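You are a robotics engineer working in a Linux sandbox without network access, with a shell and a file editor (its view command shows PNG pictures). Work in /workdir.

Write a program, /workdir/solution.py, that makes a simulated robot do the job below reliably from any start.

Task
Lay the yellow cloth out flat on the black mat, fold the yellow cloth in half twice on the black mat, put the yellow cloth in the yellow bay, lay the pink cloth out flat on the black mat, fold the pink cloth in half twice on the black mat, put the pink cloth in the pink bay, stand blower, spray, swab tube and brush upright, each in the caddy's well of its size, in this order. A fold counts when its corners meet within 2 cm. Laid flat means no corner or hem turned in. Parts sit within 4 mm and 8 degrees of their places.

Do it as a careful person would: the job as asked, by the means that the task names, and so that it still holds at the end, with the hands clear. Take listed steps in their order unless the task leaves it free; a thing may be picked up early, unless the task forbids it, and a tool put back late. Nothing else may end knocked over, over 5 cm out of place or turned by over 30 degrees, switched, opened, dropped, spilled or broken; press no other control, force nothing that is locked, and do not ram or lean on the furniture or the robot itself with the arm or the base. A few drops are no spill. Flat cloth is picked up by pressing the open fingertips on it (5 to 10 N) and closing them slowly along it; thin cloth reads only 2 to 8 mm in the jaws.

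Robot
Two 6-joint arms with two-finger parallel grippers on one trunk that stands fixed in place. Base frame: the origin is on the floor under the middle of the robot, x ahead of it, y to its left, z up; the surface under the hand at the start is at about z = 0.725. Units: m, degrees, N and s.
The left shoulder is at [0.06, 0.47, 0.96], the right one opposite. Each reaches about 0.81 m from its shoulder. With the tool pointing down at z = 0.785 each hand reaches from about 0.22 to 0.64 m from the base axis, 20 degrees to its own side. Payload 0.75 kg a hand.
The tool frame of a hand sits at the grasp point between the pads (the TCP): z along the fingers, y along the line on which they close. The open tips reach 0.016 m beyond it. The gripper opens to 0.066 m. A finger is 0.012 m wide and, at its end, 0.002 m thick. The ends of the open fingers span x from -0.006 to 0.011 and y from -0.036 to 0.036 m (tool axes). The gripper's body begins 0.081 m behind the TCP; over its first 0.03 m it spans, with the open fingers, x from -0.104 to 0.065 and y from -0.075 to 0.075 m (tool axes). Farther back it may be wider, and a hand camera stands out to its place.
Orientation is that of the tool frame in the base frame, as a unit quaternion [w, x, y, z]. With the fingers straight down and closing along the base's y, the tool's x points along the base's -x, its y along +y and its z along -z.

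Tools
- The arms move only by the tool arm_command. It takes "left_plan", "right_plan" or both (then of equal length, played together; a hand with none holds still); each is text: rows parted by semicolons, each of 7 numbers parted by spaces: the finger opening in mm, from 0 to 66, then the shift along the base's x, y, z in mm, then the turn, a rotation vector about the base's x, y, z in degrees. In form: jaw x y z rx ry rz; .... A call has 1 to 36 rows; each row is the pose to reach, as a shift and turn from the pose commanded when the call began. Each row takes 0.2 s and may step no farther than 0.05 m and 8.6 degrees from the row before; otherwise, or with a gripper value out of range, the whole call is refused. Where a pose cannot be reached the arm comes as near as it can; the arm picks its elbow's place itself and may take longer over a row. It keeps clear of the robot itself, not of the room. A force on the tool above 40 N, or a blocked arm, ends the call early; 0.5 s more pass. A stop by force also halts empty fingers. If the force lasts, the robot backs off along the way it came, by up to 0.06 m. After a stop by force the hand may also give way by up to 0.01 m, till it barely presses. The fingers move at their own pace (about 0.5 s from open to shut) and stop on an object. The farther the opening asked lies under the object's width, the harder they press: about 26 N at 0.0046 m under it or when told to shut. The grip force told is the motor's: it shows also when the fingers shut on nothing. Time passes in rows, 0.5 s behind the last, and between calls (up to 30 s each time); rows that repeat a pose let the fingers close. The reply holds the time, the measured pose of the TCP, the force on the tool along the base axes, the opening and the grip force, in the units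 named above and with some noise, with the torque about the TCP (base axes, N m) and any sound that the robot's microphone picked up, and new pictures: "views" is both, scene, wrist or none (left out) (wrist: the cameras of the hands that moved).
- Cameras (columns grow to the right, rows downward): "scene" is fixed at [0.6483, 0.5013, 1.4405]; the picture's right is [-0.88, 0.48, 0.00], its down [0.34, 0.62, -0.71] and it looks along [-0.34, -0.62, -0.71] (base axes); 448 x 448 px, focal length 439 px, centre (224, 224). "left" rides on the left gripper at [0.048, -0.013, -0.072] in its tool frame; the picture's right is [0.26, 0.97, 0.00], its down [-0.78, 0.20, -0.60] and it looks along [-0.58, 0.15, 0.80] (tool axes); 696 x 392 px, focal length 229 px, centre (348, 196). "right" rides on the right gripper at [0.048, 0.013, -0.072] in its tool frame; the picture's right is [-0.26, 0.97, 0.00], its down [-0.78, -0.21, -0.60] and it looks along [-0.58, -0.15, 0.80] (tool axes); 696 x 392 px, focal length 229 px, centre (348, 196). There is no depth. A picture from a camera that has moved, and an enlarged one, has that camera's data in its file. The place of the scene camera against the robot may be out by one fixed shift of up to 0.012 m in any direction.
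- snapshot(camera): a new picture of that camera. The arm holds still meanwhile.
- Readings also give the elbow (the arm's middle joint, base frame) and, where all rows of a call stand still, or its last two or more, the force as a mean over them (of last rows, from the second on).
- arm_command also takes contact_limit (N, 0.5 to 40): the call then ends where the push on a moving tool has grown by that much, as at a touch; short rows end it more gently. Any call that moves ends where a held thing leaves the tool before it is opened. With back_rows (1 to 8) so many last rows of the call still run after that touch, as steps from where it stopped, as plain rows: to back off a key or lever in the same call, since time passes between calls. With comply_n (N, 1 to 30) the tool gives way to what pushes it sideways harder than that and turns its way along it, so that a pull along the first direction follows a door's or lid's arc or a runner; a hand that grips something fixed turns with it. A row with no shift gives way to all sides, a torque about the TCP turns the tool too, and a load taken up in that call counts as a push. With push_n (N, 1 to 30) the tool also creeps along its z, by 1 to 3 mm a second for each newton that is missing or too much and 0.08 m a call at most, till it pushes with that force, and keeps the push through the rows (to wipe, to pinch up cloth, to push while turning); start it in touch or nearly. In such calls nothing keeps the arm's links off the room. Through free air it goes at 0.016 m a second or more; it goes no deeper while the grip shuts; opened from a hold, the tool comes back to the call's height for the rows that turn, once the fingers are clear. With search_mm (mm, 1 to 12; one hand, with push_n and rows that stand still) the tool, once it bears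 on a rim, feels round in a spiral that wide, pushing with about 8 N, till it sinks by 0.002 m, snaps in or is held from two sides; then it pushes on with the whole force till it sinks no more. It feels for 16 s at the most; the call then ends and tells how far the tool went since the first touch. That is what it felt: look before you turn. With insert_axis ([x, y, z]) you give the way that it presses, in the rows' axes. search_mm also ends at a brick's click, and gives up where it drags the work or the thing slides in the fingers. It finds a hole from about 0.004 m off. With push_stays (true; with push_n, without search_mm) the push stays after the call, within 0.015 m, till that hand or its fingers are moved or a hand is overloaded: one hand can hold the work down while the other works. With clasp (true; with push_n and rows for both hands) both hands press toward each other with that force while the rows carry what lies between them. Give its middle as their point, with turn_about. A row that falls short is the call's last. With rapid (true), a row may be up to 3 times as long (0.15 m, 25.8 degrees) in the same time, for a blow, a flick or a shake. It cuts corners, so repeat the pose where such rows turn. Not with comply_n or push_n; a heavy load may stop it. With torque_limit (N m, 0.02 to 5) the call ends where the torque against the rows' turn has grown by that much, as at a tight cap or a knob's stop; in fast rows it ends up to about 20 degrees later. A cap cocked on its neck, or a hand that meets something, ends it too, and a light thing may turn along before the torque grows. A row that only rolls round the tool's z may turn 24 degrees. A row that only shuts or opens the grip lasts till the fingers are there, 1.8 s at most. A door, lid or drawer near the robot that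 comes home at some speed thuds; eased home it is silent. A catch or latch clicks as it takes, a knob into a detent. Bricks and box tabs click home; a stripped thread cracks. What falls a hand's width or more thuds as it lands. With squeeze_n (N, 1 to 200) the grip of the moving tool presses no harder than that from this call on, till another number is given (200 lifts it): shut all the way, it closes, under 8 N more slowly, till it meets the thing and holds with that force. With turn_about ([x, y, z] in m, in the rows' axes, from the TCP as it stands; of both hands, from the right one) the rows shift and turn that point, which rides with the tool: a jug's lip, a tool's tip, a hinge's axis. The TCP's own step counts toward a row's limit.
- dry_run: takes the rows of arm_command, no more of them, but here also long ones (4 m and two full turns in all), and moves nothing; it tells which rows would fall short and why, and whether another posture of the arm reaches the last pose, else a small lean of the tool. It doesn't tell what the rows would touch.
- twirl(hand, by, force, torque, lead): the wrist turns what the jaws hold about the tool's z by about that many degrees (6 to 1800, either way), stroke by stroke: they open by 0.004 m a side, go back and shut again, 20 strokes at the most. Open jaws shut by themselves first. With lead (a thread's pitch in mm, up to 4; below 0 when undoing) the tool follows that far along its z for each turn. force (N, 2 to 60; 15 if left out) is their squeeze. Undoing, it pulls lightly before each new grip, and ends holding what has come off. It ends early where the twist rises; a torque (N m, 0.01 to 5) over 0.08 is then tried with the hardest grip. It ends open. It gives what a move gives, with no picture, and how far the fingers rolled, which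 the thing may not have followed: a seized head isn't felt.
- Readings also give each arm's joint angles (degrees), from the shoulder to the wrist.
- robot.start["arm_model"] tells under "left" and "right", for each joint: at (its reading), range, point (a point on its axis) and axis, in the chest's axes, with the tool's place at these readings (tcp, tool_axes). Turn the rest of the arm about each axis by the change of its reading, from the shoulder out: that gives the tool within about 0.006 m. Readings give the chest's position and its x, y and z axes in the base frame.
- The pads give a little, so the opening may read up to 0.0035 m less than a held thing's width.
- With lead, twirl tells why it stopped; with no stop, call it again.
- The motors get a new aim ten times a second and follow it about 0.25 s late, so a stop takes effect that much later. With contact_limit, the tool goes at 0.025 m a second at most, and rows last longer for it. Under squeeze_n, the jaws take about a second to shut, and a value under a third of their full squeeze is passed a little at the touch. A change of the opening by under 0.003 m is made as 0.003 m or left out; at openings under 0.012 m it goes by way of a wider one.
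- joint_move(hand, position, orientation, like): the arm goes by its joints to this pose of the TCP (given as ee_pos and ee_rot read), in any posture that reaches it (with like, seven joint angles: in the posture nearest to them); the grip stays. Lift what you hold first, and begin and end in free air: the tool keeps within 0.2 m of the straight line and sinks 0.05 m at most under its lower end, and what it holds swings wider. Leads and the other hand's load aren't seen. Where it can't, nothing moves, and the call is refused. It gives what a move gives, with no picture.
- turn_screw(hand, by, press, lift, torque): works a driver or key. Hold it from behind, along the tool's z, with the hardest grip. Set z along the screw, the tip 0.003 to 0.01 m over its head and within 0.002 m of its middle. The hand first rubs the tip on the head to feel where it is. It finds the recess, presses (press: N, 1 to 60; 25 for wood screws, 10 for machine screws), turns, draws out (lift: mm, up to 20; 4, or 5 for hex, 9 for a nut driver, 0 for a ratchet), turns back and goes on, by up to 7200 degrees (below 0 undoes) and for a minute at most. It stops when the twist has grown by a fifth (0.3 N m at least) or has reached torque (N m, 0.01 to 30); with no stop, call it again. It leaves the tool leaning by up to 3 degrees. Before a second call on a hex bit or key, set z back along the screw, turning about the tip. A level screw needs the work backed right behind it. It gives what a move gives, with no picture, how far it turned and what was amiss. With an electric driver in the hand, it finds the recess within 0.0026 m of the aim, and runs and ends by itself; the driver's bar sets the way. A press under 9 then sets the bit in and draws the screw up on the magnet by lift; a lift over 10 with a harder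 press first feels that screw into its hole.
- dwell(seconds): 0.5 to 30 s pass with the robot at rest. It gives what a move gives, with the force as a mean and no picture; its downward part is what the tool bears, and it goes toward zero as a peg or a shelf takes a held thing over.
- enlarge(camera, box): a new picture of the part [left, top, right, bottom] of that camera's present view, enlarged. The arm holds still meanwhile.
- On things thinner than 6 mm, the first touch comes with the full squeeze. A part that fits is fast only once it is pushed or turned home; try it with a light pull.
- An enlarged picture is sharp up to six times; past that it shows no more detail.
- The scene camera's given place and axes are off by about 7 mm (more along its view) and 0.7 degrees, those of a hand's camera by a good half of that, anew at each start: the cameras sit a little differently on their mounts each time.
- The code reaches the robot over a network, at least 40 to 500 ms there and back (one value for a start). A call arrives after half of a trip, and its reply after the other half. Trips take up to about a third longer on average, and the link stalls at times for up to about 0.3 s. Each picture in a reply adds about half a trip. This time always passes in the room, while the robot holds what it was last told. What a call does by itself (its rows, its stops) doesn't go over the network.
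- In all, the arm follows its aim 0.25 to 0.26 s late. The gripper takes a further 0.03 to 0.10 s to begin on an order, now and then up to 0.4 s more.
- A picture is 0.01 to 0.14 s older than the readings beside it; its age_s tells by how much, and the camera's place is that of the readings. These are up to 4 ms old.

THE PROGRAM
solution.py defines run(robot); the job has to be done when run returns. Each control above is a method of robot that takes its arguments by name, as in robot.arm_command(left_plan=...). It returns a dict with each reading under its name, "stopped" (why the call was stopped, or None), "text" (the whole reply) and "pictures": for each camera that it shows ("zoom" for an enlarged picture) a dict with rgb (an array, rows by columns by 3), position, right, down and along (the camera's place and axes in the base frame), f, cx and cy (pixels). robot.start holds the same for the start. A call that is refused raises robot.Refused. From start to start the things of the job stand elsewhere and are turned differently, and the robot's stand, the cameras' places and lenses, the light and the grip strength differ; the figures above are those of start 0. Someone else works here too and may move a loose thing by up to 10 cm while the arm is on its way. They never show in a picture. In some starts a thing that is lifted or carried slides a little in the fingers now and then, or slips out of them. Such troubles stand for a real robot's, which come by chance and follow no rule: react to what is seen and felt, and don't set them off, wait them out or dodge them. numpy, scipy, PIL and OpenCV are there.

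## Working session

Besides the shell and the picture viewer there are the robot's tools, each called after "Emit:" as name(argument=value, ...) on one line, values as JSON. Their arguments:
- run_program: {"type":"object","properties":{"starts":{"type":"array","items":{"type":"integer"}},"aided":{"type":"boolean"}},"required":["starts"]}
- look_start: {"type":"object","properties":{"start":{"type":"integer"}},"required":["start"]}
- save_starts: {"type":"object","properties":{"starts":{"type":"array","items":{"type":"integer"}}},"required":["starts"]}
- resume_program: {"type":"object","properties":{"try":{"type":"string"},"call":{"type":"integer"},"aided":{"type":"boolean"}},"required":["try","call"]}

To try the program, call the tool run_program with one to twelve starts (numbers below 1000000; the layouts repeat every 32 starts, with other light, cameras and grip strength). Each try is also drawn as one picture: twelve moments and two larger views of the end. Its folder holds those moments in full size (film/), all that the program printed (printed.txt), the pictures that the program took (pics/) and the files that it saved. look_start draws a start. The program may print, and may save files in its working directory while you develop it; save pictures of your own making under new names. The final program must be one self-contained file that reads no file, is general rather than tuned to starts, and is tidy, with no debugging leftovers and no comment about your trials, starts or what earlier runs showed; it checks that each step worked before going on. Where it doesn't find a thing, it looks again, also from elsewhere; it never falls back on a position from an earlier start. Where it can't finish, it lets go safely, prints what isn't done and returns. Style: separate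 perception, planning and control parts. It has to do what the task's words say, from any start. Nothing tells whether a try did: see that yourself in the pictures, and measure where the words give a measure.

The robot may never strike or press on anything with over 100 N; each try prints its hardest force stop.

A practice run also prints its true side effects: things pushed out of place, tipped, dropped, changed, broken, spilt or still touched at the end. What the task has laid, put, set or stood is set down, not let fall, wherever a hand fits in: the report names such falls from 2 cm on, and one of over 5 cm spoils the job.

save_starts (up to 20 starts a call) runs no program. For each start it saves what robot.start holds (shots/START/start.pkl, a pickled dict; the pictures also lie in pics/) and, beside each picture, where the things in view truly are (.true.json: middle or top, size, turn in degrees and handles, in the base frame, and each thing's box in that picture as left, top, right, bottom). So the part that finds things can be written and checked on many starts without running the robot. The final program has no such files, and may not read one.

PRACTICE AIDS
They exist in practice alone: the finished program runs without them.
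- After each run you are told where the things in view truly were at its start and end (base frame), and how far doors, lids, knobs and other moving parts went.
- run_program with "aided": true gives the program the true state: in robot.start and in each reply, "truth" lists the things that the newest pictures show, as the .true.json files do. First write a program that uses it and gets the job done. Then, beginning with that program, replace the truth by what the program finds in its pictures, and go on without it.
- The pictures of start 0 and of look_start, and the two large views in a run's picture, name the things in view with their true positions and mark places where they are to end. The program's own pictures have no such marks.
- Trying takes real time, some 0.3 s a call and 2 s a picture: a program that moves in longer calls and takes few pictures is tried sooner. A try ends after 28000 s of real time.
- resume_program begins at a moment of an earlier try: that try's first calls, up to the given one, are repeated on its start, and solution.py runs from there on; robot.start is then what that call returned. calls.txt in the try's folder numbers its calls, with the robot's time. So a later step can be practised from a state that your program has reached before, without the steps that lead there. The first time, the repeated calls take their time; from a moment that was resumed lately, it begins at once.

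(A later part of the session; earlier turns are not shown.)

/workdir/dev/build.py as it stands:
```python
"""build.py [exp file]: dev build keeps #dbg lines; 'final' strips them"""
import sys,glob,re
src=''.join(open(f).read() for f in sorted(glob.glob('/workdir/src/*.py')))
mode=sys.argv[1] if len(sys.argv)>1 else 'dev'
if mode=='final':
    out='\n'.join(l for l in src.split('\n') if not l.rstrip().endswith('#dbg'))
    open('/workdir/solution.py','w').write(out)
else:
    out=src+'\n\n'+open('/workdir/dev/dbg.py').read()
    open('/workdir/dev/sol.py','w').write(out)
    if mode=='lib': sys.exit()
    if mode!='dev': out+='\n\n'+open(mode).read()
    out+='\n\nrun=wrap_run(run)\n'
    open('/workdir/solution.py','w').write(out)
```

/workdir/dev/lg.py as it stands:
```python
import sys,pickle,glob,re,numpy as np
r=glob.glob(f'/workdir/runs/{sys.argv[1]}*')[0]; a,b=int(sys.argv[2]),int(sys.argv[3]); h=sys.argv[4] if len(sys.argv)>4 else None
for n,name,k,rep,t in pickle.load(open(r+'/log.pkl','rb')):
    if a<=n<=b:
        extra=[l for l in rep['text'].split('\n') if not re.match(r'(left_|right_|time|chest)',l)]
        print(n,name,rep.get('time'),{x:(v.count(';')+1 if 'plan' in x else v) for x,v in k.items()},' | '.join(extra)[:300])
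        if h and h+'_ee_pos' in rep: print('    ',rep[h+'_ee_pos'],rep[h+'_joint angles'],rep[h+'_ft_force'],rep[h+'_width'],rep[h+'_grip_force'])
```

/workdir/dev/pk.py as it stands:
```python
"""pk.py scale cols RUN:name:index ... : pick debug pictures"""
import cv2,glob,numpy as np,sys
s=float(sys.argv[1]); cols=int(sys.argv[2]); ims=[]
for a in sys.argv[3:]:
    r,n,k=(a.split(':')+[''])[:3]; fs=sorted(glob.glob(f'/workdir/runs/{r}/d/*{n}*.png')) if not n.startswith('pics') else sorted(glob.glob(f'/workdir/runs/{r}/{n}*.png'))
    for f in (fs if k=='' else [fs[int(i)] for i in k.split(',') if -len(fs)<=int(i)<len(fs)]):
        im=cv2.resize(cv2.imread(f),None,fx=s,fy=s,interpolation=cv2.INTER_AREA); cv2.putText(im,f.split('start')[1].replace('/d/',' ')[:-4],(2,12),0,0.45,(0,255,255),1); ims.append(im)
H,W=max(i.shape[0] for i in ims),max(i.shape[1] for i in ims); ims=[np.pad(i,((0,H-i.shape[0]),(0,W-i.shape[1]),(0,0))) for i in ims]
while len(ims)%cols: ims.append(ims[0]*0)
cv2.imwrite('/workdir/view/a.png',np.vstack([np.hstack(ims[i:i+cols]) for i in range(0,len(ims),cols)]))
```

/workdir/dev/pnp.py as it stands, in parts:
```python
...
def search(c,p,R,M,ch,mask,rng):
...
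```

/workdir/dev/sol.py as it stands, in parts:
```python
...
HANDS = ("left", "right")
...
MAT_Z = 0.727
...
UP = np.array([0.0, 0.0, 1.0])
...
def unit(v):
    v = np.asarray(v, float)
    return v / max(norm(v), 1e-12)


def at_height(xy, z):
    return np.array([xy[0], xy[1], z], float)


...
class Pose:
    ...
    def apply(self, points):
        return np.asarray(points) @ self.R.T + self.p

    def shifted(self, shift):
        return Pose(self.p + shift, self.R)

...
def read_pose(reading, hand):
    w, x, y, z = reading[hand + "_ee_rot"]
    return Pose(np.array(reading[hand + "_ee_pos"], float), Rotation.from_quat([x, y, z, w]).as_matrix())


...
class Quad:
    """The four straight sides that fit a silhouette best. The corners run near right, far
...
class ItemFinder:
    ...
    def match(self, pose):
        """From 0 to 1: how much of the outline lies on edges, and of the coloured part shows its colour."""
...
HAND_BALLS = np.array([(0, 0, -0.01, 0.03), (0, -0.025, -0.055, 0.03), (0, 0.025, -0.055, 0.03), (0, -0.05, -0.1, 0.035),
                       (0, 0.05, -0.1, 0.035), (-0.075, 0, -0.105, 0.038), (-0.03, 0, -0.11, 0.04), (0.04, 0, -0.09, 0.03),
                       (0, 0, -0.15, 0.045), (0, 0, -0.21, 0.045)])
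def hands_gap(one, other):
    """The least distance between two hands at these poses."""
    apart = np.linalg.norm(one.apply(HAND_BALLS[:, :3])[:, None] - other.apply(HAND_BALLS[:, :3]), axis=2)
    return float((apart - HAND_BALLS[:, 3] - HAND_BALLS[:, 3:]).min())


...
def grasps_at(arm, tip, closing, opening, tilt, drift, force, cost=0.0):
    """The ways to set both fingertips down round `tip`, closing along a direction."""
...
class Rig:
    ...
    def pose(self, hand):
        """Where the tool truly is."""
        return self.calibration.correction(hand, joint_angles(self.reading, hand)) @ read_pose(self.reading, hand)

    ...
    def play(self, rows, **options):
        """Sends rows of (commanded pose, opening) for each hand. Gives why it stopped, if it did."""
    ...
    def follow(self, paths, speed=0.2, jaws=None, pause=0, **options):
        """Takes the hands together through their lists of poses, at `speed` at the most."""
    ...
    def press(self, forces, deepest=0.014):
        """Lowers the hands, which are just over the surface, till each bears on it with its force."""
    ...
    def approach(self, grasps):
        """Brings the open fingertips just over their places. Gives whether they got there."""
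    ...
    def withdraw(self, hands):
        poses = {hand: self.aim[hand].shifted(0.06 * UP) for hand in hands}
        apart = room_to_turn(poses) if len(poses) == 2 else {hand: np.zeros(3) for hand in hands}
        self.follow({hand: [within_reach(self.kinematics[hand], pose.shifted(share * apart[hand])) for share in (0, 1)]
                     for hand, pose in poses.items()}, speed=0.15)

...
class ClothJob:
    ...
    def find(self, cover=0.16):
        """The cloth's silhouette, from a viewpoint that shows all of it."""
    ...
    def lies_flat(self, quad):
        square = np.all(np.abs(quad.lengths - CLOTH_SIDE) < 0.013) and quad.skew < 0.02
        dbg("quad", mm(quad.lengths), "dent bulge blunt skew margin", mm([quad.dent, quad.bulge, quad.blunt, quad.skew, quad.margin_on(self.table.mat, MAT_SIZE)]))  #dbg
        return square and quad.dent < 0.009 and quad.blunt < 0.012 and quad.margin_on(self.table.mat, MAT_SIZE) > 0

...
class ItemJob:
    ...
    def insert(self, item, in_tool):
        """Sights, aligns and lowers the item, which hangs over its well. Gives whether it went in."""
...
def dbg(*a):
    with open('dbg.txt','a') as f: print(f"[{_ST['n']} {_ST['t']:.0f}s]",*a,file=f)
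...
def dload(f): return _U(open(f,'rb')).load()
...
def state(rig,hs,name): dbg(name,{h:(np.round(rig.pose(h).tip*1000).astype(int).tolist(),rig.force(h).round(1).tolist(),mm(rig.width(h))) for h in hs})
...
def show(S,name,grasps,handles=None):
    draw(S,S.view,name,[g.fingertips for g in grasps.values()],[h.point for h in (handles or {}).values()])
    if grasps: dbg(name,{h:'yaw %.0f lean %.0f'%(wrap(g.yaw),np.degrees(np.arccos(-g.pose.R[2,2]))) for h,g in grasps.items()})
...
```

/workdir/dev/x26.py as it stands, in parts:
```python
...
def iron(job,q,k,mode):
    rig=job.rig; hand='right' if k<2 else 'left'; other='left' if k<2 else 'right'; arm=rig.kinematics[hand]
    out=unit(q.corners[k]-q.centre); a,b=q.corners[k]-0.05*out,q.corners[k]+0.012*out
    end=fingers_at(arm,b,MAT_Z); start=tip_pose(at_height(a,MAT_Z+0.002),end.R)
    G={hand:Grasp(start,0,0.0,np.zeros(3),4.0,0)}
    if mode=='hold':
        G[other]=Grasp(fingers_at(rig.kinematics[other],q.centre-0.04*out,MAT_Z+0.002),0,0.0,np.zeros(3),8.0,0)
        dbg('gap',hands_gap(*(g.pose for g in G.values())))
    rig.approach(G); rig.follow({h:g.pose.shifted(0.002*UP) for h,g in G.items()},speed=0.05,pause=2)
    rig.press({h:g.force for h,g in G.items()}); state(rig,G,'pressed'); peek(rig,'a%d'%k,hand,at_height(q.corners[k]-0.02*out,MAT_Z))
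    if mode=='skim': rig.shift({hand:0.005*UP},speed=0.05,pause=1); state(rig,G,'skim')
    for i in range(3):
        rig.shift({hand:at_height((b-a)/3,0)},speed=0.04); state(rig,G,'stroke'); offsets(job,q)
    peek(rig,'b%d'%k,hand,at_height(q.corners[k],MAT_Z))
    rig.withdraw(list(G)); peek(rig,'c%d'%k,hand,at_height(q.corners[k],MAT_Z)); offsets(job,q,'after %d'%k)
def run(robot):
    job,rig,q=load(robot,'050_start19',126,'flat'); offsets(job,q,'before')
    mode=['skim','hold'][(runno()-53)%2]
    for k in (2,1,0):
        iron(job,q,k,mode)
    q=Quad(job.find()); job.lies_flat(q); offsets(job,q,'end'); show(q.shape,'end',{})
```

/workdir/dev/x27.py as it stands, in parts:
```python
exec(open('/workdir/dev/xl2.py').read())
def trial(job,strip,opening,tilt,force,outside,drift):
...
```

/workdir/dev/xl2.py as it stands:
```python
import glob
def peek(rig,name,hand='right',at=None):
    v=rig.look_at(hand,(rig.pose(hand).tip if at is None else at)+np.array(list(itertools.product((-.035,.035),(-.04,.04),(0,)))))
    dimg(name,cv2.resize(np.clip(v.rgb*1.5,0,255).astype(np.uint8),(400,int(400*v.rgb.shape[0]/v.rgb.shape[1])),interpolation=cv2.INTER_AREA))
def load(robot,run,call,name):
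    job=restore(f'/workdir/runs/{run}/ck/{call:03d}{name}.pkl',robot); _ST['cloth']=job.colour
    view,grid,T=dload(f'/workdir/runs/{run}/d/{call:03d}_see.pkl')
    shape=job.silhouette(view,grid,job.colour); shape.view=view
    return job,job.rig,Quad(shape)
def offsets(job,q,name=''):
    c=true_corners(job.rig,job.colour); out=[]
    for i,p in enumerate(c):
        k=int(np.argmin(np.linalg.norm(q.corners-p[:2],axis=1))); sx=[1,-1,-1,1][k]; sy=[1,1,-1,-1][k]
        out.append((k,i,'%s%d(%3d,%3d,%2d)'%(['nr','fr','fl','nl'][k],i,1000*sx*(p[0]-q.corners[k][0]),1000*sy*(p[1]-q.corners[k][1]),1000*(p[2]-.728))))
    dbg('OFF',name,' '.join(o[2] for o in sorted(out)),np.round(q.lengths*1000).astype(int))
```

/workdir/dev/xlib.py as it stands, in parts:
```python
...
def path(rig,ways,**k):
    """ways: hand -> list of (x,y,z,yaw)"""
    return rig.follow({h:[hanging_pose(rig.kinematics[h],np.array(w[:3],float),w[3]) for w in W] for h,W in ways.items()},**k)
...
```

View /workdir/view/a.png

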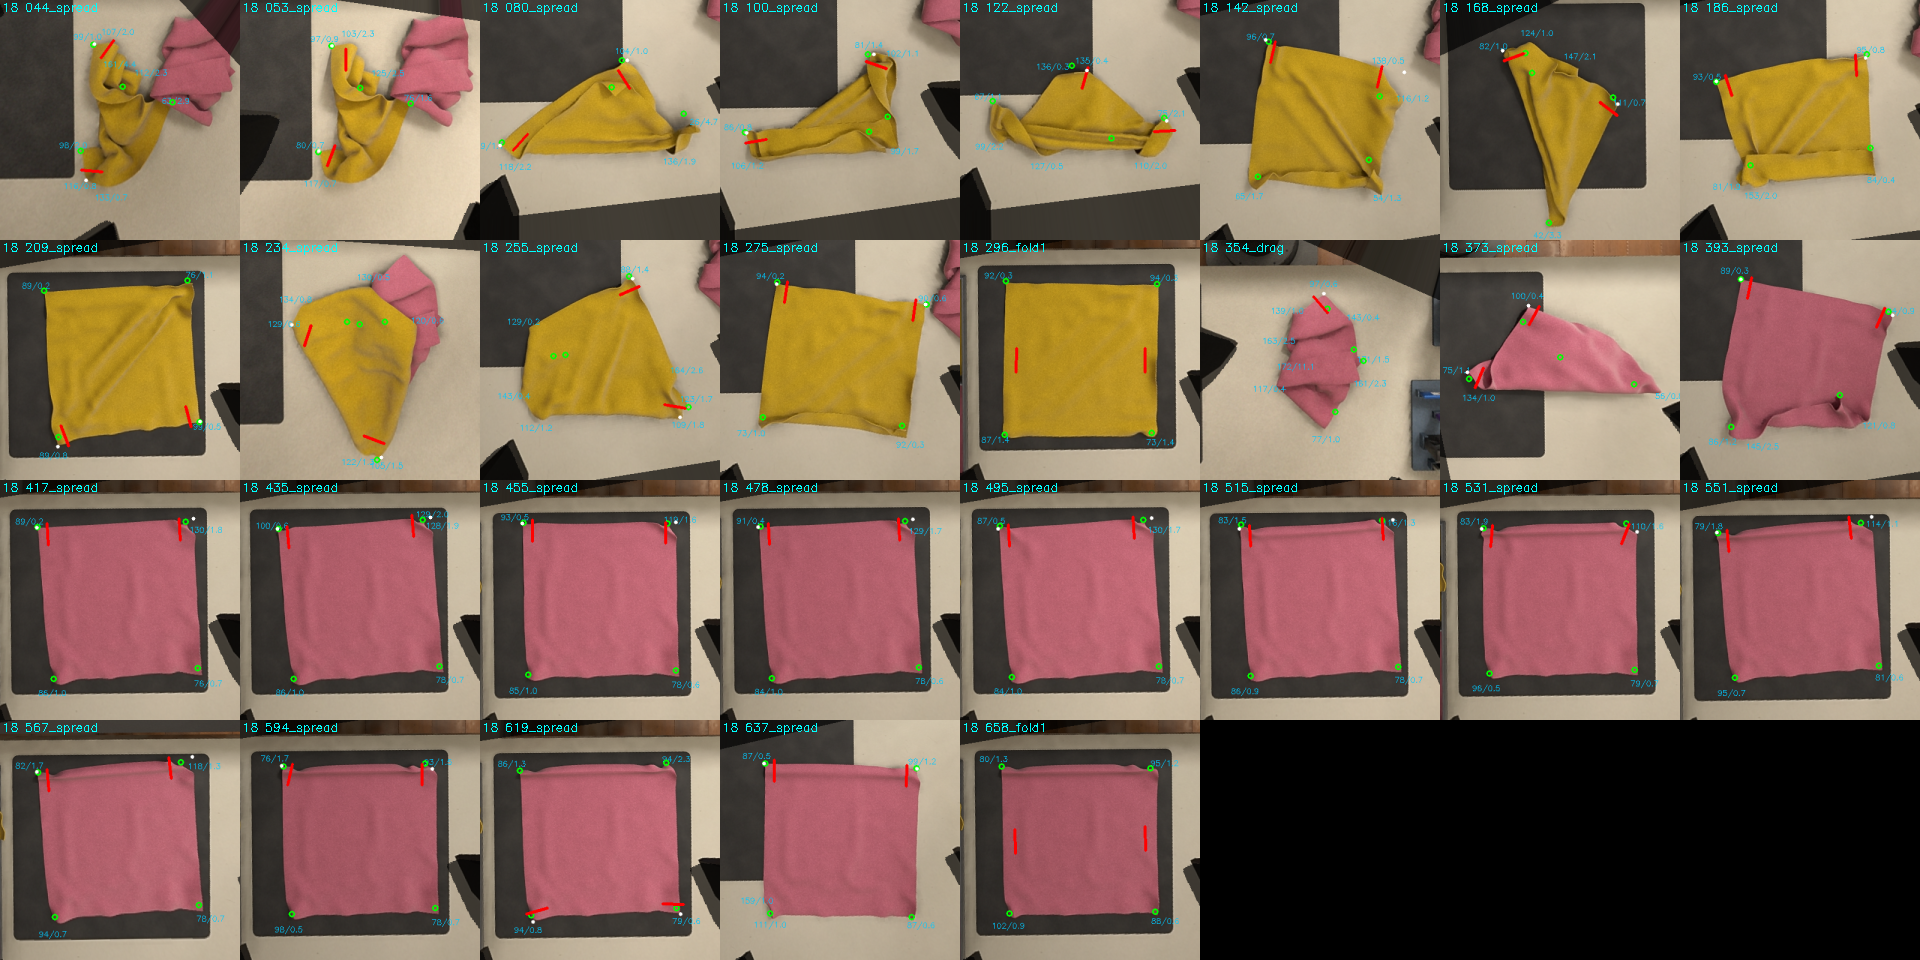

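```bash
cd /workdir && cat > dev/x28.py <<'E'
exec(open('/workdir/dev/xl2.py').read())
def smooth(job,q,k,tilt,inset=0.05):
    rig=job.rig; inward=unit(q.centre-q.corners[k]); anchor=at_height(q.corners[k]+inset*inward,MAT_Z)
    drift=at_height(-0.027*inward,0.027*np.sin(np.radians(tilt)))
    opts=[(g,h) for h in HANDS for g in grasps_at(rig.kinematics[h],anchor-at_height(0.005*inward,0),-inward,10.0,tilt,drift,7.0)]
    g,hand=min(opts,key=lambda o:o[0].cost); G={hand:g}; dbg('SMOOTH',k,hand,g.yaw,g.cost,tilt)
    rig.approach(G); rig.follow({hand:g.pose.shifted(0.002*UP)},speed=0.05,pause=2)
    rig.press({hand:g.force}); state(rig,G,'pressed'); peek(rig,'a%d'%k,hand,at_height(q.corners[k]+0.02*inward,MAT_Z))
    c=rig.commanded[hand]
    for part in ((.1,.2,.3,.4,.5),(.6,.7,.8,.9,1,1)):
        rig.play({hand:[(c.shifted(s*drift),10+s*54) for s in part]}); state(rig,G,'open'); offsets(job,q); peek(rig,'b%d'%k,hand,at_height(q.corners[k]+0.02*inward,MAT_Z))
    rig.aim[hand]=rig.aim[hand].shifted(drift)
    rig.withdraw([hand]); offsets(job,q,'after %d'%k)
    q=Quad(job.find()); job.lies_flat(q); offsets(job,q,'end'); show(q.shape,'end',{})
    return q
def run(robot):
    job,rig,q=load(robot,'050_start19',126,'flat'); offsets(job,q,'before')
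    for k in (2,1,0):
        q=smooth(job,q,k,3)
E
python3 dev/build.py dev/x28.py
```

```text
(no output)
```

Emit:
resume_program(try="050_start19", call=126, aided=true)

```text
start 19: the program ran to its end; ended at 272 s after 50 calls; force stops 0; side effects: none; picture: runs/056_start19/film.png
truly, at the start (base frame, m): yellow cloth middle [0.483, 0.14, 0.74], its own corners [[0.381, 0.099, 0.726], [0.451, 0.147, 0.726], [0.557, 0.076, 0.727], [0.478, 0.23, 0.727]], 29% lying open; black mat top [0.45, -0.1, 0.727], turned -90.0 degrees; yellow bay top [0.396, -0.37, 0.729], turned -90.0 degrees; pink cloth middle [0.42, 0.264, 0.741], its own corners [[0.429, 0.337, 0.726], [0.504, 0.282, 0.726], [0.403, 0.32, 0.729], [0.329, 0.294, 0.726]], 27% lying open; pink bay top [0.564, -0.37, 0.729], turned -90.0 degrees; air blower middle [0.517, -0.611, 0.777], turned -146.0 degrees; screen spray middle [0.416, -0.595, 0.777], turned 68.0 degrees; swab tube middle [0.66, -0.566, 0.764], turned -39.0 degrees; dusting brush middle [0.524, -0.547, 0.769], turned -63.0 degrees
truly, at the end (base frame, m): yellow cloth middle [0.454, -0.098, 0.729], its own corners [[0.575, -0.226, 0.734], [0.575, 0.017, 0.738], [0.329, 0.034, 0.728], [0.326, -0.216, 0.734]], 98% lying open; black mat top [0.45, -0.1, 0.727], turned -90.0 degrees; yellow bay top [0.396, -0.37, 0.729], turned -90.0 degrees; pink cloth middle [0.42, 0.264, 0.741], its own corners [[0.429, 0.337, 0.726], [0.504, 0.282, 0.726], [0.403, 0.32, 0.729], [0.329, 0.294, 0.726]], 27% lying open; pink bay top [0.564, -0.37, 0.729], turned -90.0 degrees; air blower middle [0.517, -0.611, 0.777], turned -146.0 degrees; screen spray middle [0.416, -0.595, 0.777], turned 68.0 degrees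; swab tube middle [0.66, -0.566, 0.764], turned -39.0 degrees; dusting brush middle [0.524, -0.547, 0.769], turned -63.0 degrees; array drive middle [0.365, 0.473, 0.783], turned -90.0 degrees; array drive middle [0.365, 0.501, 0.783], turned -90.0 degrees; array drive middle [0.365, 0.529, 0.783], turned -90.0 degrees; array drive middle [0.365, 0.557, 0.783], turned -90.0 degrees; drive rack middle [0.365, 0.515, 0.74], turned -90.0 degrees; memory module middle [0.484, 0.459, 0.748], turned -90.0 degrees; controller card middle [0.518, 0.538, 0.76], turned -90.0 degrees
```

```bash
cd /workdir && python3 dev/pk.py 0.8 4 056_start19:: ; cut -c1-150 runs/056_start19/dbg.txt | grep -v "see yel"
```

```text
[126 0s] OFF before nr3(  2,  8, 7) fr0(  5,  3, 8) fl1( 12, 12, 8) nl2(  0,  1, 0) [258 256 257 259]
[126 0s] SMOOTH 2 left -46.69148914477668 0.6402630164568796 3
[133 218s] pressed {'left': ([553, -9, 734], [-4.0, 4.3, 6.1], 9.3)}
[135 220s] open {'left': ([559, -5, 735], [-2.6, 1.2, 5.2], 36.9)}
[135 220s] OFF  nr3(  2,  8, 7) fr0(  5,  3, 8) fl1(  4, 10, 7) nl2(  0,  0, 0) [258 256 257 259]
[137 222s] open {'left': ([568, 2, 736], [-1.4, 0.6, 4.7], 64.5)}
[137 222s] OFF  nr3(  2,  8, 7) fr0(  5,  3, 8) fl1( 11, 13,10) nl2(  1,  0, 0) [258 256 257 259]
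[139 224s] OFF after 2 nr3(  2,  8, 7) fr0(  5,  3, 8) fl1(  9,  9,10) nl2(  1,  0, 0) [258 256 257 259]
[141 228s] quad [259.7, 252.7, 254.5, 259.0] dent bulge blunt skew margin [4.7, 1.6, 7.1, 8.0, 20.1]
[141 228s] OFF end nr3(  2,  8, 7) fr0(  5,  2, 8) fl1(  7,  5,10) nl2(  0,  0, 0) [260 253 254 259]
[141 228s] SMOOTH 1 right 44.01400454846952 0.00993458780668827 3
[149 239s] pressed {'right': ([547, -200, 730], [-4.2, -2.0, 7.4], 9.3)}
[151 240s] open {'right': ([555, -204, 731], [-2.6, -0.2, 7.4], 37.2)}
[151 240s] OFF  nr3(  3,  7, 7) fr0(  4,  6, 0) fl1(  7,  5,10) nl2(  0,  0, 0) [260 253 254 259]
[153 242s] open {'right': ([562, -211, 731], [-5.2, 0.1, 6.8], 64.5)}
[153 242s] OFF  nr3(  3,  6, 7) fr0(  8,  9, 7) fl1(  7,  5,10) nl2(  0,  0, 0) [260 253 254 259]
[155 244s] OFF after 1 nr3(  3,  7, 7) fr0(  6,  3, 6) fl1(  7,  5,10) nl2(  0,  0, 0) [260 253 254 259]
[157 247s] quad [255.6, 252.4, 256.4, 258.9] dent bulge blunt skew margin [5.4, 2.1, 7.7, 3.3, 19.8]
[157 247s] OFF end nr3(  3,  8, 7) fr0(  3,  3, 6) fl1(  9,  5,10) nl2(  0,  0, 0) [256 252 256 259]
[157 247s] SMOOTH 0 right -226.64914822428122 0.3590561407593785 3
[166 260s] pressed {'right': ([349, -196, 730], [-2.4, -2.7, 6.5], 9.6)}
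[168 262s] open {'right': ([344, -200, 731], [3.7, 1.8, 4.4], 37.5)}
[168 262s] OFF  nr3(  6,  9, 1) fr0(  3,  3, 6) fl1(  9,  5,10) nl2(  0,  0, 0) [256 252 256 259]
[170 264s] open {'right': ([334, -209, 732], [2.6, 2.8, 3.3], 63.9)}
[170 264s] OFF  nr3(  7, 10, 5) fr0(  3,  3, 6) fl1(  9,  5,10) nl2(  0,  0, 0) [256 252 256 259]
[172 265s] OFF after 0 nr3(  3,  8, 6) fr0(  3,  3, 6) fl1(  9,  5,10) nl2(  0,  0, 0) [256 252 256 259]
[174 269s] hidden 0.049
[176 272s] quad [256.8, 257.8, 257.1, 255.5] dent bulge blunt skew margin [8.1, 4.9, 5.7, 10.9, 14.8]
[176 272s] OFF end nr3(  0,  4, 6) fr0(  7,  6, 6) fl1( 11,  8,10) nl2(  0,  1, 0) [257 258 257 255]
[176 272s] real time 80 cpu 3
```

View /workdir/view/a.png

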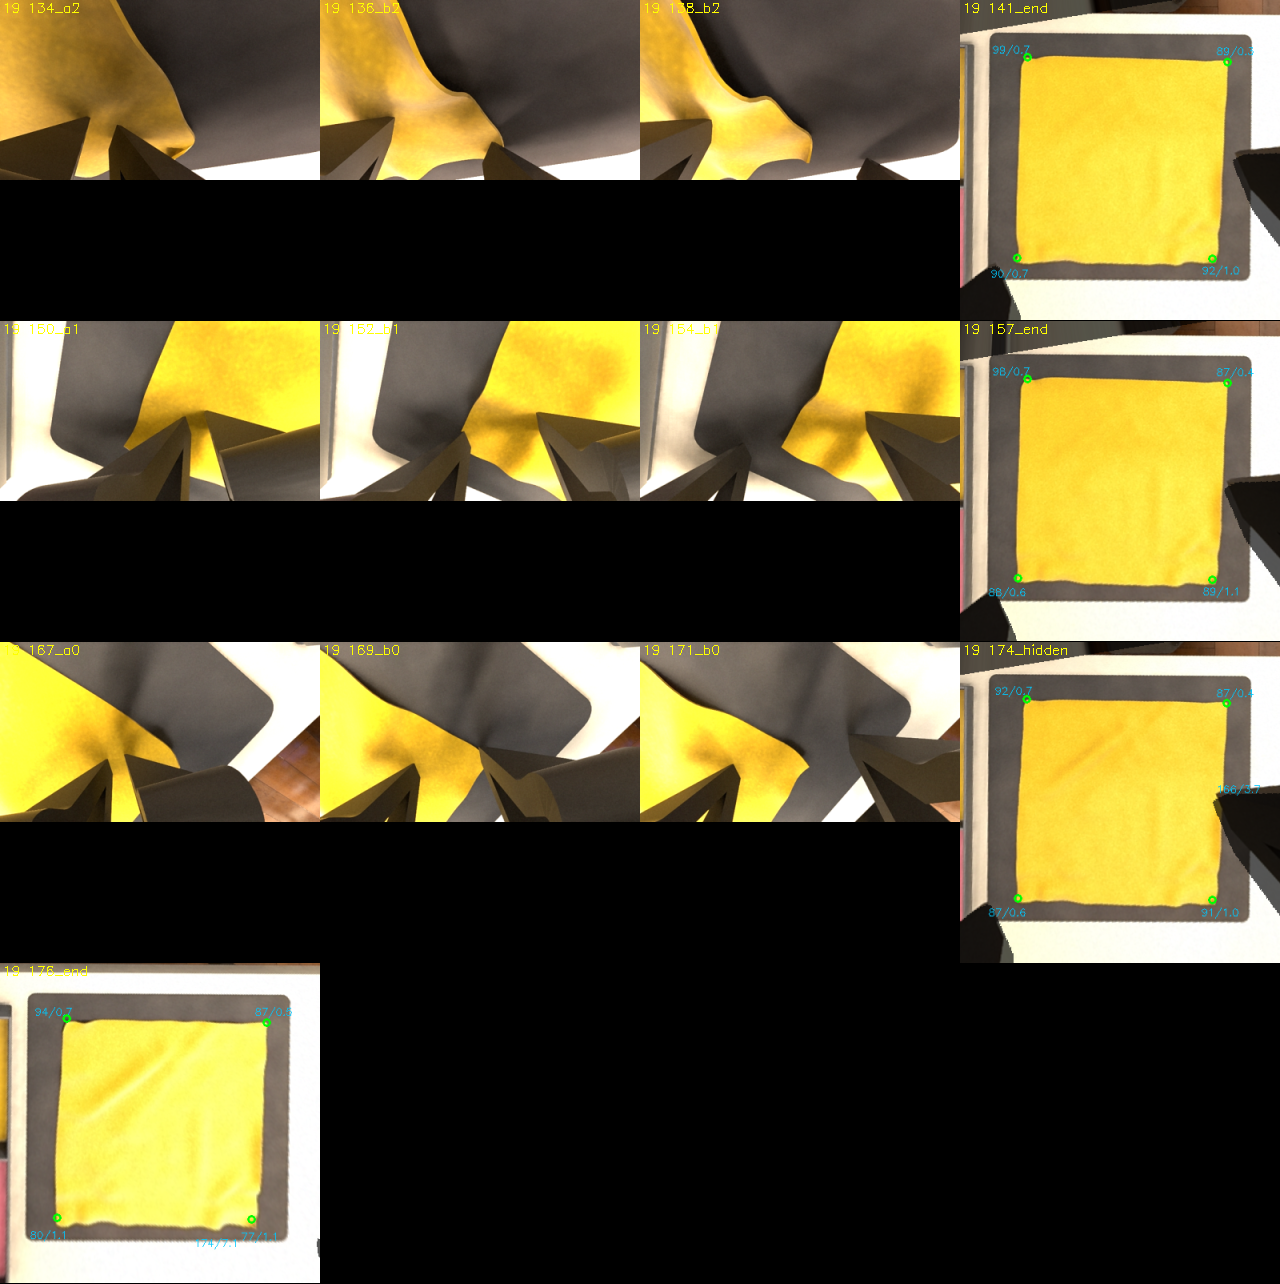

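```bash
cd /workdir && cat > dev/gr2.py <<'E'
"""grasp outcome statistics by kind"""
import sys,glob,re,ast,collections
C=collections.defaultdict(list)
for r in sys.argv[1:]:
 for d in sorted(glob.glob('/workdir/runs/'+r+'*')):
  kind=''; lean={}
  for l in open(d+'/dbg.txt'):
    m=re.match(r'\[(\d+) \d+s\] (.*)',l)
    if not m: continue
    n,t=int(m.group(1)),m.group(2)
    if t.startswith('spread merit'): kind='hem' if 'True' in t else 'rough'
    elif t.startswith(('drag {','fold1 {','spread {')):
        if not t.startswith('spread'): kind=t.split()[0]
        lean={h:int(v.split()[-1]) for h,v in ast.literal_eval(t[t.index('{'):]).items()}
    elif t.startswith('strip ['): kind='fold2'; lean={}
    elif t.startswith('packet ['): kind='stow'; lean={}
    elif t.startswith('shut'):
        for h,(p,f,w) in ast.literal_eval(t[5:]).items(): C[kind,'lean>20' if lean.get(h,0)>20 else ''].append(w)
    elif 'left the tool' in t: C[kind,'LOST'].append(0)
    elif t.startswith('STOP') and 'left the' not in t: C[kind,'STOP '+t[5:22][:9]].append(0)
for k,v in sorted(C.items()): print(k,len(v),*(() if k[1][:1] in 'LS' and k[1] else ('empty',sum(w<0.3 for w in v),'sliver',sum(0.3<=w<1.2 for w in v),'thin',sum(1.2<=w<1.8 for w in v),'thick',sum(w>3 for w in v))))
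E
python3 dev/gr2.py 049 050; grep -h "STOP None" -B3 runs/050_start18/dbg.txt | cut -c1-170 | head -24; python3 dev/lg.py 050_start18 45 47 left;  python3 dev/lg.py 050_start18 574 578 right
```

```text
('drag', '') 14 empty 2 sliver 0 thin 2 thick 3
('drag', 'lean>20') 1 empty 0 sliver 0 thin 0 thick 1
('fold1', '') 28 empty 0 sliver 0 thin 0 thick 5
('fold2', '') 14 empty 0 sliver 0 thin 1 thick 5
('hem', '') 135 empty 3 sliver 6 thin 21 thick 41
('hem', 'LOST') 6
('hem', 'STOP None time') 12
('hem', 'STOP stopped i') 7
('hem', 'lean>20') 7 empty 1 sliver 1 thin 0 thick 1
('rough', '') 117 empty 7 sliver 6 thin 18 thick 30
('rough', 'LOST') 4
('rough', 'STOP None time') 6
('rough', 'STOP stopped i') 2
('rough', 'lean>20') 83 empty 14 sliver 1 thin 21 thick 14
('stow', '') 14 empty 0 sliver 0 thin 0 thick 8
[44 69s] quad [263.1, 101.4, 139.1, 171.6] dent bulge blunt skew margin [30.1, 6.8, 24.7, 55.8, -160.3]
[44 69s] spread merit [0.32, 0.64] hem False
[44 69s] spread {'left': 'yaw -6 lean 33', 'right': 'yaw 55 lean 14'}
[45 73s] STOP None time: 73.1
--
left_width: 0.036
left_grip_force: 0.
[45 73s] MISSED ['left', 'right']
[47 75s] STOP None time: 74.7
--
[406 692s] tauten [281.8, 242.6, 5.5] 23.5
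[406 692s] taut neat True {'left': ([357, 123, 1027], [2.7, -11.7, 0.4], 2.1), 'right': ([356, -120, 1029], [3.1, 11.8, 0.6], 1.6)}
[408 699s] laid {'left': ([287, -22, 743], [-1.8, 1.4, 0.5], 2.0), 'right': ([292, -254, 754], [2.5, 2.6, 2.0], 0.9)}
[410 702s] STOP None time: 701.5
--
[551 958s] quad [249.6, 256.1, 252.6, 259.8] dent bulge blunt skew margin [13.7, 4.3, 20.0, 4.6, 10.0]
[551 958s] spread merit [1.0, 1.0] hem True
[551 958s] spread {'left': 'yaw -84 lean 8', 'right': 'yaw 96 lean 25'}
[557 969s] STOP None time: 968.6
--
[567 985s] quad [249.5, 257.3, 253.2, 259.9] dent bulge blunt skew margin [14.1, 6.9, 20.5, 3.9, 11.4]
[567 985s] spread merit [1.0, 1.0] hem True
[567 985s] spread {'left': 'yaw -85 lean 8', 'right': 'yaw 95 lean 25'}
[574 996s] STOP None time: 996.3
45 arm_command 73.1 {'left_plan': 17, 'right_plan': 17} left hand out of reach, approached as far as the arm can: row 13 (row 13: the arm would meet the other arm; short by 0.017 m and 2.0 degrees) | right hand out of reach, approached as far as the arm can: row 13 (row 13: the arm would meet the other arm; short by 0.024 m and 2.0 degrees) | left joints
     [0.5088, 0.0607, 0.9064] [48.6, 44.5, 0.0, 54.1, -21.0, 66.0, 35.1] [-12.2, 14.3, 2.9] 0.036 0.1
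46 arm_command 73.9 {'left_plan': 1, 'right_plan': 1} left joints allow a turn about the tool's z of: [210.0, -130.0] | right joints allow a turn about the tool's z of: [150.0, -190.0]
     [0.5093, 0.0605, 0.9065] [48.5, 44.6, 0.0, 54.1, -21.1, 65.9, 35.2] [-12.2, 14.2, 3.2] 0.036 0.1
47 arm_command 74.7 {'left_plan': 6, 'right_plan': 6} right hand out of reach, approached as far as the arm can: row 1 (row 1: the arm would meet the other arm; short by 0.014 m and 0.0 degrees) | left joints allow a turn about the tool's z of: [210.0, -140.0] | right joints allow a turn about the tool's z of: [160.0, -190.0]
     [0.5094, 0.064, 0.9166] [48.4, 44.6, 0.0, 51.9, -20.8, 69.2, 34.3] [-13.6, 16.6, -3.7] 0.036 0.0
574 arm_command 996.3 {'left_plan': 3, 'right_plan': 3} left hand out of reach, approached as far as the arm can: row 1 (row 1: the arm would meet the robot's body; short by 0.004 m and 0.0 degrees) | left joints allow a turn about the tool's z of: [0.0, 0.0] | right joints allow a turn about the tool's z of: [240.0, -20.0]
     [0.2886, -0.2558, 0.75] [30.4, 21.6, 0.0, 142.4, 94.6, 20.2, -157.6] [0.7, 0.7, 0.1] 0.0354 0.1
575 arm_command 997.2 {'left_plan': 3, 'right_plan': 3} left hand out of reach, approached as far as the arm can: row 1 (row 1: the arm would meet the robot's body; short by 0.003 m and 0.0 degrees) | left joints allow a turn about the tool's z of: [0.0, 0.0] | right joints allow a turn about the tool's z of: [240.0, -10.0]
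     [0.29, -0.255, 0.7501] [30.5, 21.6, 0.0, 142.4, 96.1, 20.2, -159.2] [-4.7, -5.7, 12.1] 0.0362 1.7
576 arm_command 998.0 {'left_plan': 3, 'right_plan': 3} left hand out of reach, approached as far as the arm can: row 1 (row 1: the arm would meet the robot's body; short by 0.003 m and 0.0 degrees) | left joints allow a turn about the tool's z of: [0.0, 0.0] | right joints allow a turn about the tool's z of: [240.0, -20.0]
     [0.289, -0.2556, 0.7502] [30.5, 21.6, 0.0, 142.3, 94.5, 20.2, -157.5] [0.4, 0.2, -0.9] 0.0355 0.1
577 arm_command 999.2 {'right_plan': 3} right joints allow a turn about the tool's z of: [240.0, -10.0]
     [0.2908, -0.2547, 0.7504] [30.5, 21.7, 0.0, 142.3, 96.7, 20.1, -159.9] [-5.8, -8.4, 16.1] 0.0364 2.6
578 arm_command 1000.3 {'left_plan': 5, 'right_plan': 5} left joints allow a turn about the tool's z of: [160.0, -180.0] | right joints allow a turn about the tool's z of: [240.0, -10.0] | stops so far: 1, the hardest at 54 N | stopped in row 3 (right hand): the force on the tool passed its limit at 54 N (the readings are from after the stop); the command
     [0.2841, -0.255, 0.7497] [30.7, 21.7, 0.0, 142.9, 95.6, 20.7, -159.8] [-0.1, -0.7, 0.1] 0.0235 0.0
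```

```bash
cd /workdir && cat > dev/t19.py <<'E'
import sys,glob; sys.path.insert(0,'/workdir/dev')
from sol import *
job,_,_=dload('/workdir/runs/050_start19/ck/126flat.pkl'); K=job.rig.kinematics
print({h:(K[h].shoulder,K[h].upper,K[h].fore,K[h].hand) for h in HANDS})
for f in sorted(glob.glob('/workdir/runs/0[3-5]*/log.pkl')):
    try: L=pickle.load(open(f,'rb'))
    except Exception: continue
    for n,name,k,rep,t in L:
        tx=rep['text']
        if 'other arm' in tx or "robot's body" in tx:
            P={h:read_pose(rep,h) for h in HANDS}; W={h:P[h].p-K[h].hand*P[h].R[:,2] for h in HANDS}
            m=re.search(r'(left|right) hand[^|\n]*?(other arm|body)(; short by [\d.]+)?',tx)
            print(f.split('/')[-2],n,m.group(1),m.group(2),m.group(3),'blocked'*('blocked' in tx),'gap %.3f'%hands_gap(*P.values()),*[(np.round(P[h].p*1000).astype(int).tolist(),np.round(W[h]*1000).astype(int).tolist()) for h in (HANDS if 'arm' in m.group(2) else [m.group(1)])], [round(a) for a in rep[m.group(1)+'_joint angles']] if 'body' in m.group(2) else '')
E
python3 dev/t19.py | cut -c1-200 | tail -42
```

```text
{'left': (array([0.06, 0.47, 0.96]), 0.30588731585340384, 0.2999681649775522, 0.19965314923636943), 'right': (array([ 0.06, -0.47,  0.96]), 0.3058574014144501, 0.2999685316829084, 0.19973667665203604)
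043_start302 48 left other arm ; short by 0.006  gap 0.034 ([572, 48, 757], [477, 87, 928]) ([376, 66, 758], [301, 0, 932]) 
043_start302 51 right other arm ; short by 0.004  gap 0.032 ([579, 41, 747], [477, 81, 914]) ([376, 66, 747], [300, 0, 920]) 
043_start302 52 right other arm ; short by 0.004  gap 0.032 ([579, 41, 747], [477, 80, 914]) ([376, 66, 747], [300, 0, 920]) 
043_start302 53 right other arm ; short by 0.003  gap 0.032 ([579, 41, 747], [477, 80, 914]) ([376, 66, 747], [300, 1, 920]) 
043_start302 54 right other arm ; short by 0.003  gap 0.032 ([579, 41, 747], [477, 81, 914]) ([376, 66, 747], [300, 1, 920]) 
050_start18 45 left other arm ; short by 0.017  gap -0.009 ([509, 61, 906], [423, 58, 1087]) ([440, -93, 876], [404, -79, 1072]) 
050_start18 47 right other arm ; short by 0.014  gap -0.009 ([509, 64, 917], [426, 58, 1098]) ([443, -91, 885], [405, -77, 1080]) 
050_start18 410 right body ; short by 0.014  gap 0.008 ([292, -261, 768], [202, -261, 946]) [56, 18, 0, 142, -79, 23, 43]
050_start18 557 left body ; short by 0.009  gap 0.030 ([262, -58, 764], [241, -52, 962]) [71, 54, 0, 60, -6, 62, -11]
050_start18 574 left body ; short by 0.004  gap 0.035 ([262, -53, 748], [242, -51, 947]) [71, 56, 0, 60, -6, 62, -11]
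050_start18 575 left body ; short by 0.003  gap 0.035 ([262, -53, 748], [243, -51, 946]) [71, 56, 0, 60, -6, 62, -11]
050_start18 576 left body ; short by 0.003  gap 0.035 ([262, -53, 748], [243, -51, 946]) [71, 56, 0, 60, -6, 62, -11]
050_start18 612 right body ; short by 0.007  gap 0.020 ([275, -264, 753], [228, -273, 947]) [50, 18, 0, 140, -41, 14, 0]
050_start21 315 left body ; short by 0.023  gap 0.141 ([179, 14, 855], [189, 123, 1021]) [70, 18, 0, 115, 41, 21, -72]
050_start21 494 right body ; short by 0.004  gap 0.023 ([273, -258, 752], [231, -277, 946]) [48, 18, 0, 141, -31, 11, -16]
050_start26 45 right other arm None blocked gap -0.001 ([495, 90, 908], [478, 94, 1107]) ([467, -80, 866], [422, -94, 1061]) 
050_start26 66 left body ; short by 0.032  gap 0.133 ([197, -22, 829], [189, -48, 1027]) [76, 45, 0, 66, -4, 77, 57]
050_start26 75 left body ; short by 0.013  gap 0.130 ([201, -4, 835], [207, -5, 1034]) [73, 37, 0, 79, 2, 65, 10]
050_start26 84 left body ; short by 0.006  gap 0.120 ([195, -12, 832], [192, -43, 1029]) [76, 43, 0, 68, -3, 77, 58]
050_start26 150 right body ; short by 0.006  gap 0.024 ([275, -209, 764], [224, -235, 955]) [55, 19, 0, 135, -34, 14, -1]
050_start26 174 right body ; short by 0.008  gap 0.027 ([276, -211, 758], [227, -236, 951]) [54, 20, 0, 135, -33, 13, -2]
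050_start26 200 right body ; short by 0.006  gap 0.022 ([276, -210, 764], [223, -234, 956]) [55, 19, 0, 135, -36, 14, 0]
050_start26 345 right body ; short by 0.007  gap 0.029 ([276, -212, 767], [223, -234, 958]) [55, 18, 0, 135, -36, 16, 1]
050_start26 375 right body ; short by 0.011  gap 0.034 ([275, -218, 756], [231, -240, 949]) [54, 20, 0, 135, -28, 14, -8]
```

```bash
cd /workdir && cat > dev/t20.py <<'E'
import sys,glob; sys.path.insert(0,'/workdir/dev')
from sol import *
ok=[]
for f in sorted(glob.glob('/workdir/runs/0[45]*/log.pkl')):
    try: L=pickle.load(open(f,'rb'))
    except Exception: continue
    for n,name,k,rep,t in L:
        tx=rep['text']
        if 'left_ee_pos' not in rep: continue
        m=re.search(r'(left|right) hand[^|\n]*?(body)',tx)
        for h in HANDS:
            if h+'_ee_pos' not in rep: continue
            B=read_pose(rep,h).apply(HAND_BALLS[:,:3]); r=np.hypot(B[:,0],B[:,1])-HAND_BALLS[:,3]; x=B[:,0]-HAND_BALLS[:,3]; q=rep[h+'_joint angles']
            if m and m.group(1)==h: print(f.split('/')[-2],n,h,'r %.3f ball %d  x %.3f ball %d'%(r.min(),r.argmin(),x.min(),x.argmin()),[round(a) for a in q],np.round(read_pose(rep,h).R[:,0],2))
            else: ok.append((r.min(),x.min(),h=='left',q[3],q[5]))
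ok=np.array(ok); print('ok left r',np.sort(ok[ok[:,2]==1,0])[:40:3]); R=ok[ok[:,2]==0]; print('ok right x',np.sort(R[:,1])[:60:4]); print(np.round(R[R[:,3]>134][:,3:]).astype(int)[::12].tolist())
E
python3 dev/t20.py | cut -c1-900
```

```text
050_start18 410 right r 0.271 ball 5  x 0.152 ball 9 [56, 18, 0, 142, -79, 23, 43] [-0.02 -1.   -0.01]
050_start18 557 left r 0.175 ball 3  x 0.167 ball 3 [71, 54, 0, 60, -6, 62, -11] [-0.09  0.99 -0.04]
050_start18 574 left r 0.176 ball 3  x 0.168 ball 3 [71, 56, 0, 60, -6, 62, -11] [-0.1   0.99 -0.02]
050_start18 575 left r 0.176 ball 3  x 0.168 ball 3 [71, 56, 0, 60, -6, 62, -11] [-0.1   0.99 -0.02]
050_start18 576 left r 0.176 ball 3  x 0.168 ball 3 [71, 56, 0, 60, -6, 62, -11] [-0.1   0.99 -0.02]
050_start18 612 right r 0.280 ball 5  x 0.168 ball 4 [50, 18, 0, 140, -41, 14, 0] [-0.01 -1.   -0.05]
050_start21 315 left r 0.123 ball 3  x 0.101 ball 3 [70, 18, 0, 115, 41, 21, -72] [ 0.27  0.8  -0.54]
050_start21 494 right r 0.274 ball 5  x 0.168 ball 4 [48, 18, 0, 141, -31, 11, -16] [ 0.08 -0.99 -0.08]
050_start26 66 left r 0.127 ball 7  x 0.126 ball 7 [76, 45, 0, 66, -4, 77, 57] [-0.94  0.34  0.01]
050_start26 75 left r 0.127 ball 3  x 0.125 ball 3 [73, 37, 0, 79, 2, 65, 10] [-0.47  0.88  0.02]
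050_start26 84 left r 0.126 ball 7  x 0.125 ball 7 [76, 43, 0, 68, -3, 77, 58] [-0.95  0.31  0.03]
050_start26 150 right r 0.252 ball 5  x 0.166 ball 4 [55, 19, 0, 135, -34, 14, -1] [-0.01 -0.99 -0.13]
050_start26 174 right r 0.254 ball 5  x 0.168 ball 4 [54, 20, 0, 135, -33, 13, -2] [-0.01 -0.99 -0.13]
050_start26 200 right r 0.251 ball 5  x 0.166 ball 4 [55, 19, 0, 135, -36, 14, 0] [-0.   -0.99 -0.13]
050_start26 345 right r 0.253 ball 5  x 0.166 ball 4 [55, 18, 0, 135, -36, 16, 1] [-0.02 -0.99 -0.12]
050_start26 375 right r 0.259 ball 5  x 0.169 ball 4 [54, 20, 0, 135, -28, 14, -8] [-0.02 -0.99 -0.11]
ok left r [0.0914 0.0995 0.1106 0.126  0.1286 0.15   0.1573 0.1583 0.1596 0.1599 0.161  0.162  0.1622 0.1624]
ok right x [-0.0578 -0.0189  0.0457  0.0787  0.0954  0.1392  0.1495  0.1523  0.154   0.155   0.156   0.1584  0.1596  0.1612  0.1618]
[[139, 42], [134, 42], [138, 26], [142, 25], [135, 27], [135, 27], [140, 42], [147, 40], [138, 31], [141, 26], [136, 19], [149, 24], [141, 29], [135, 19], [138, 50], [146, 30], [143, 21], [148, 22], [144, 26], [138, 14], [142, 47], [143, 20], [134, 14], [134, 35]]
```

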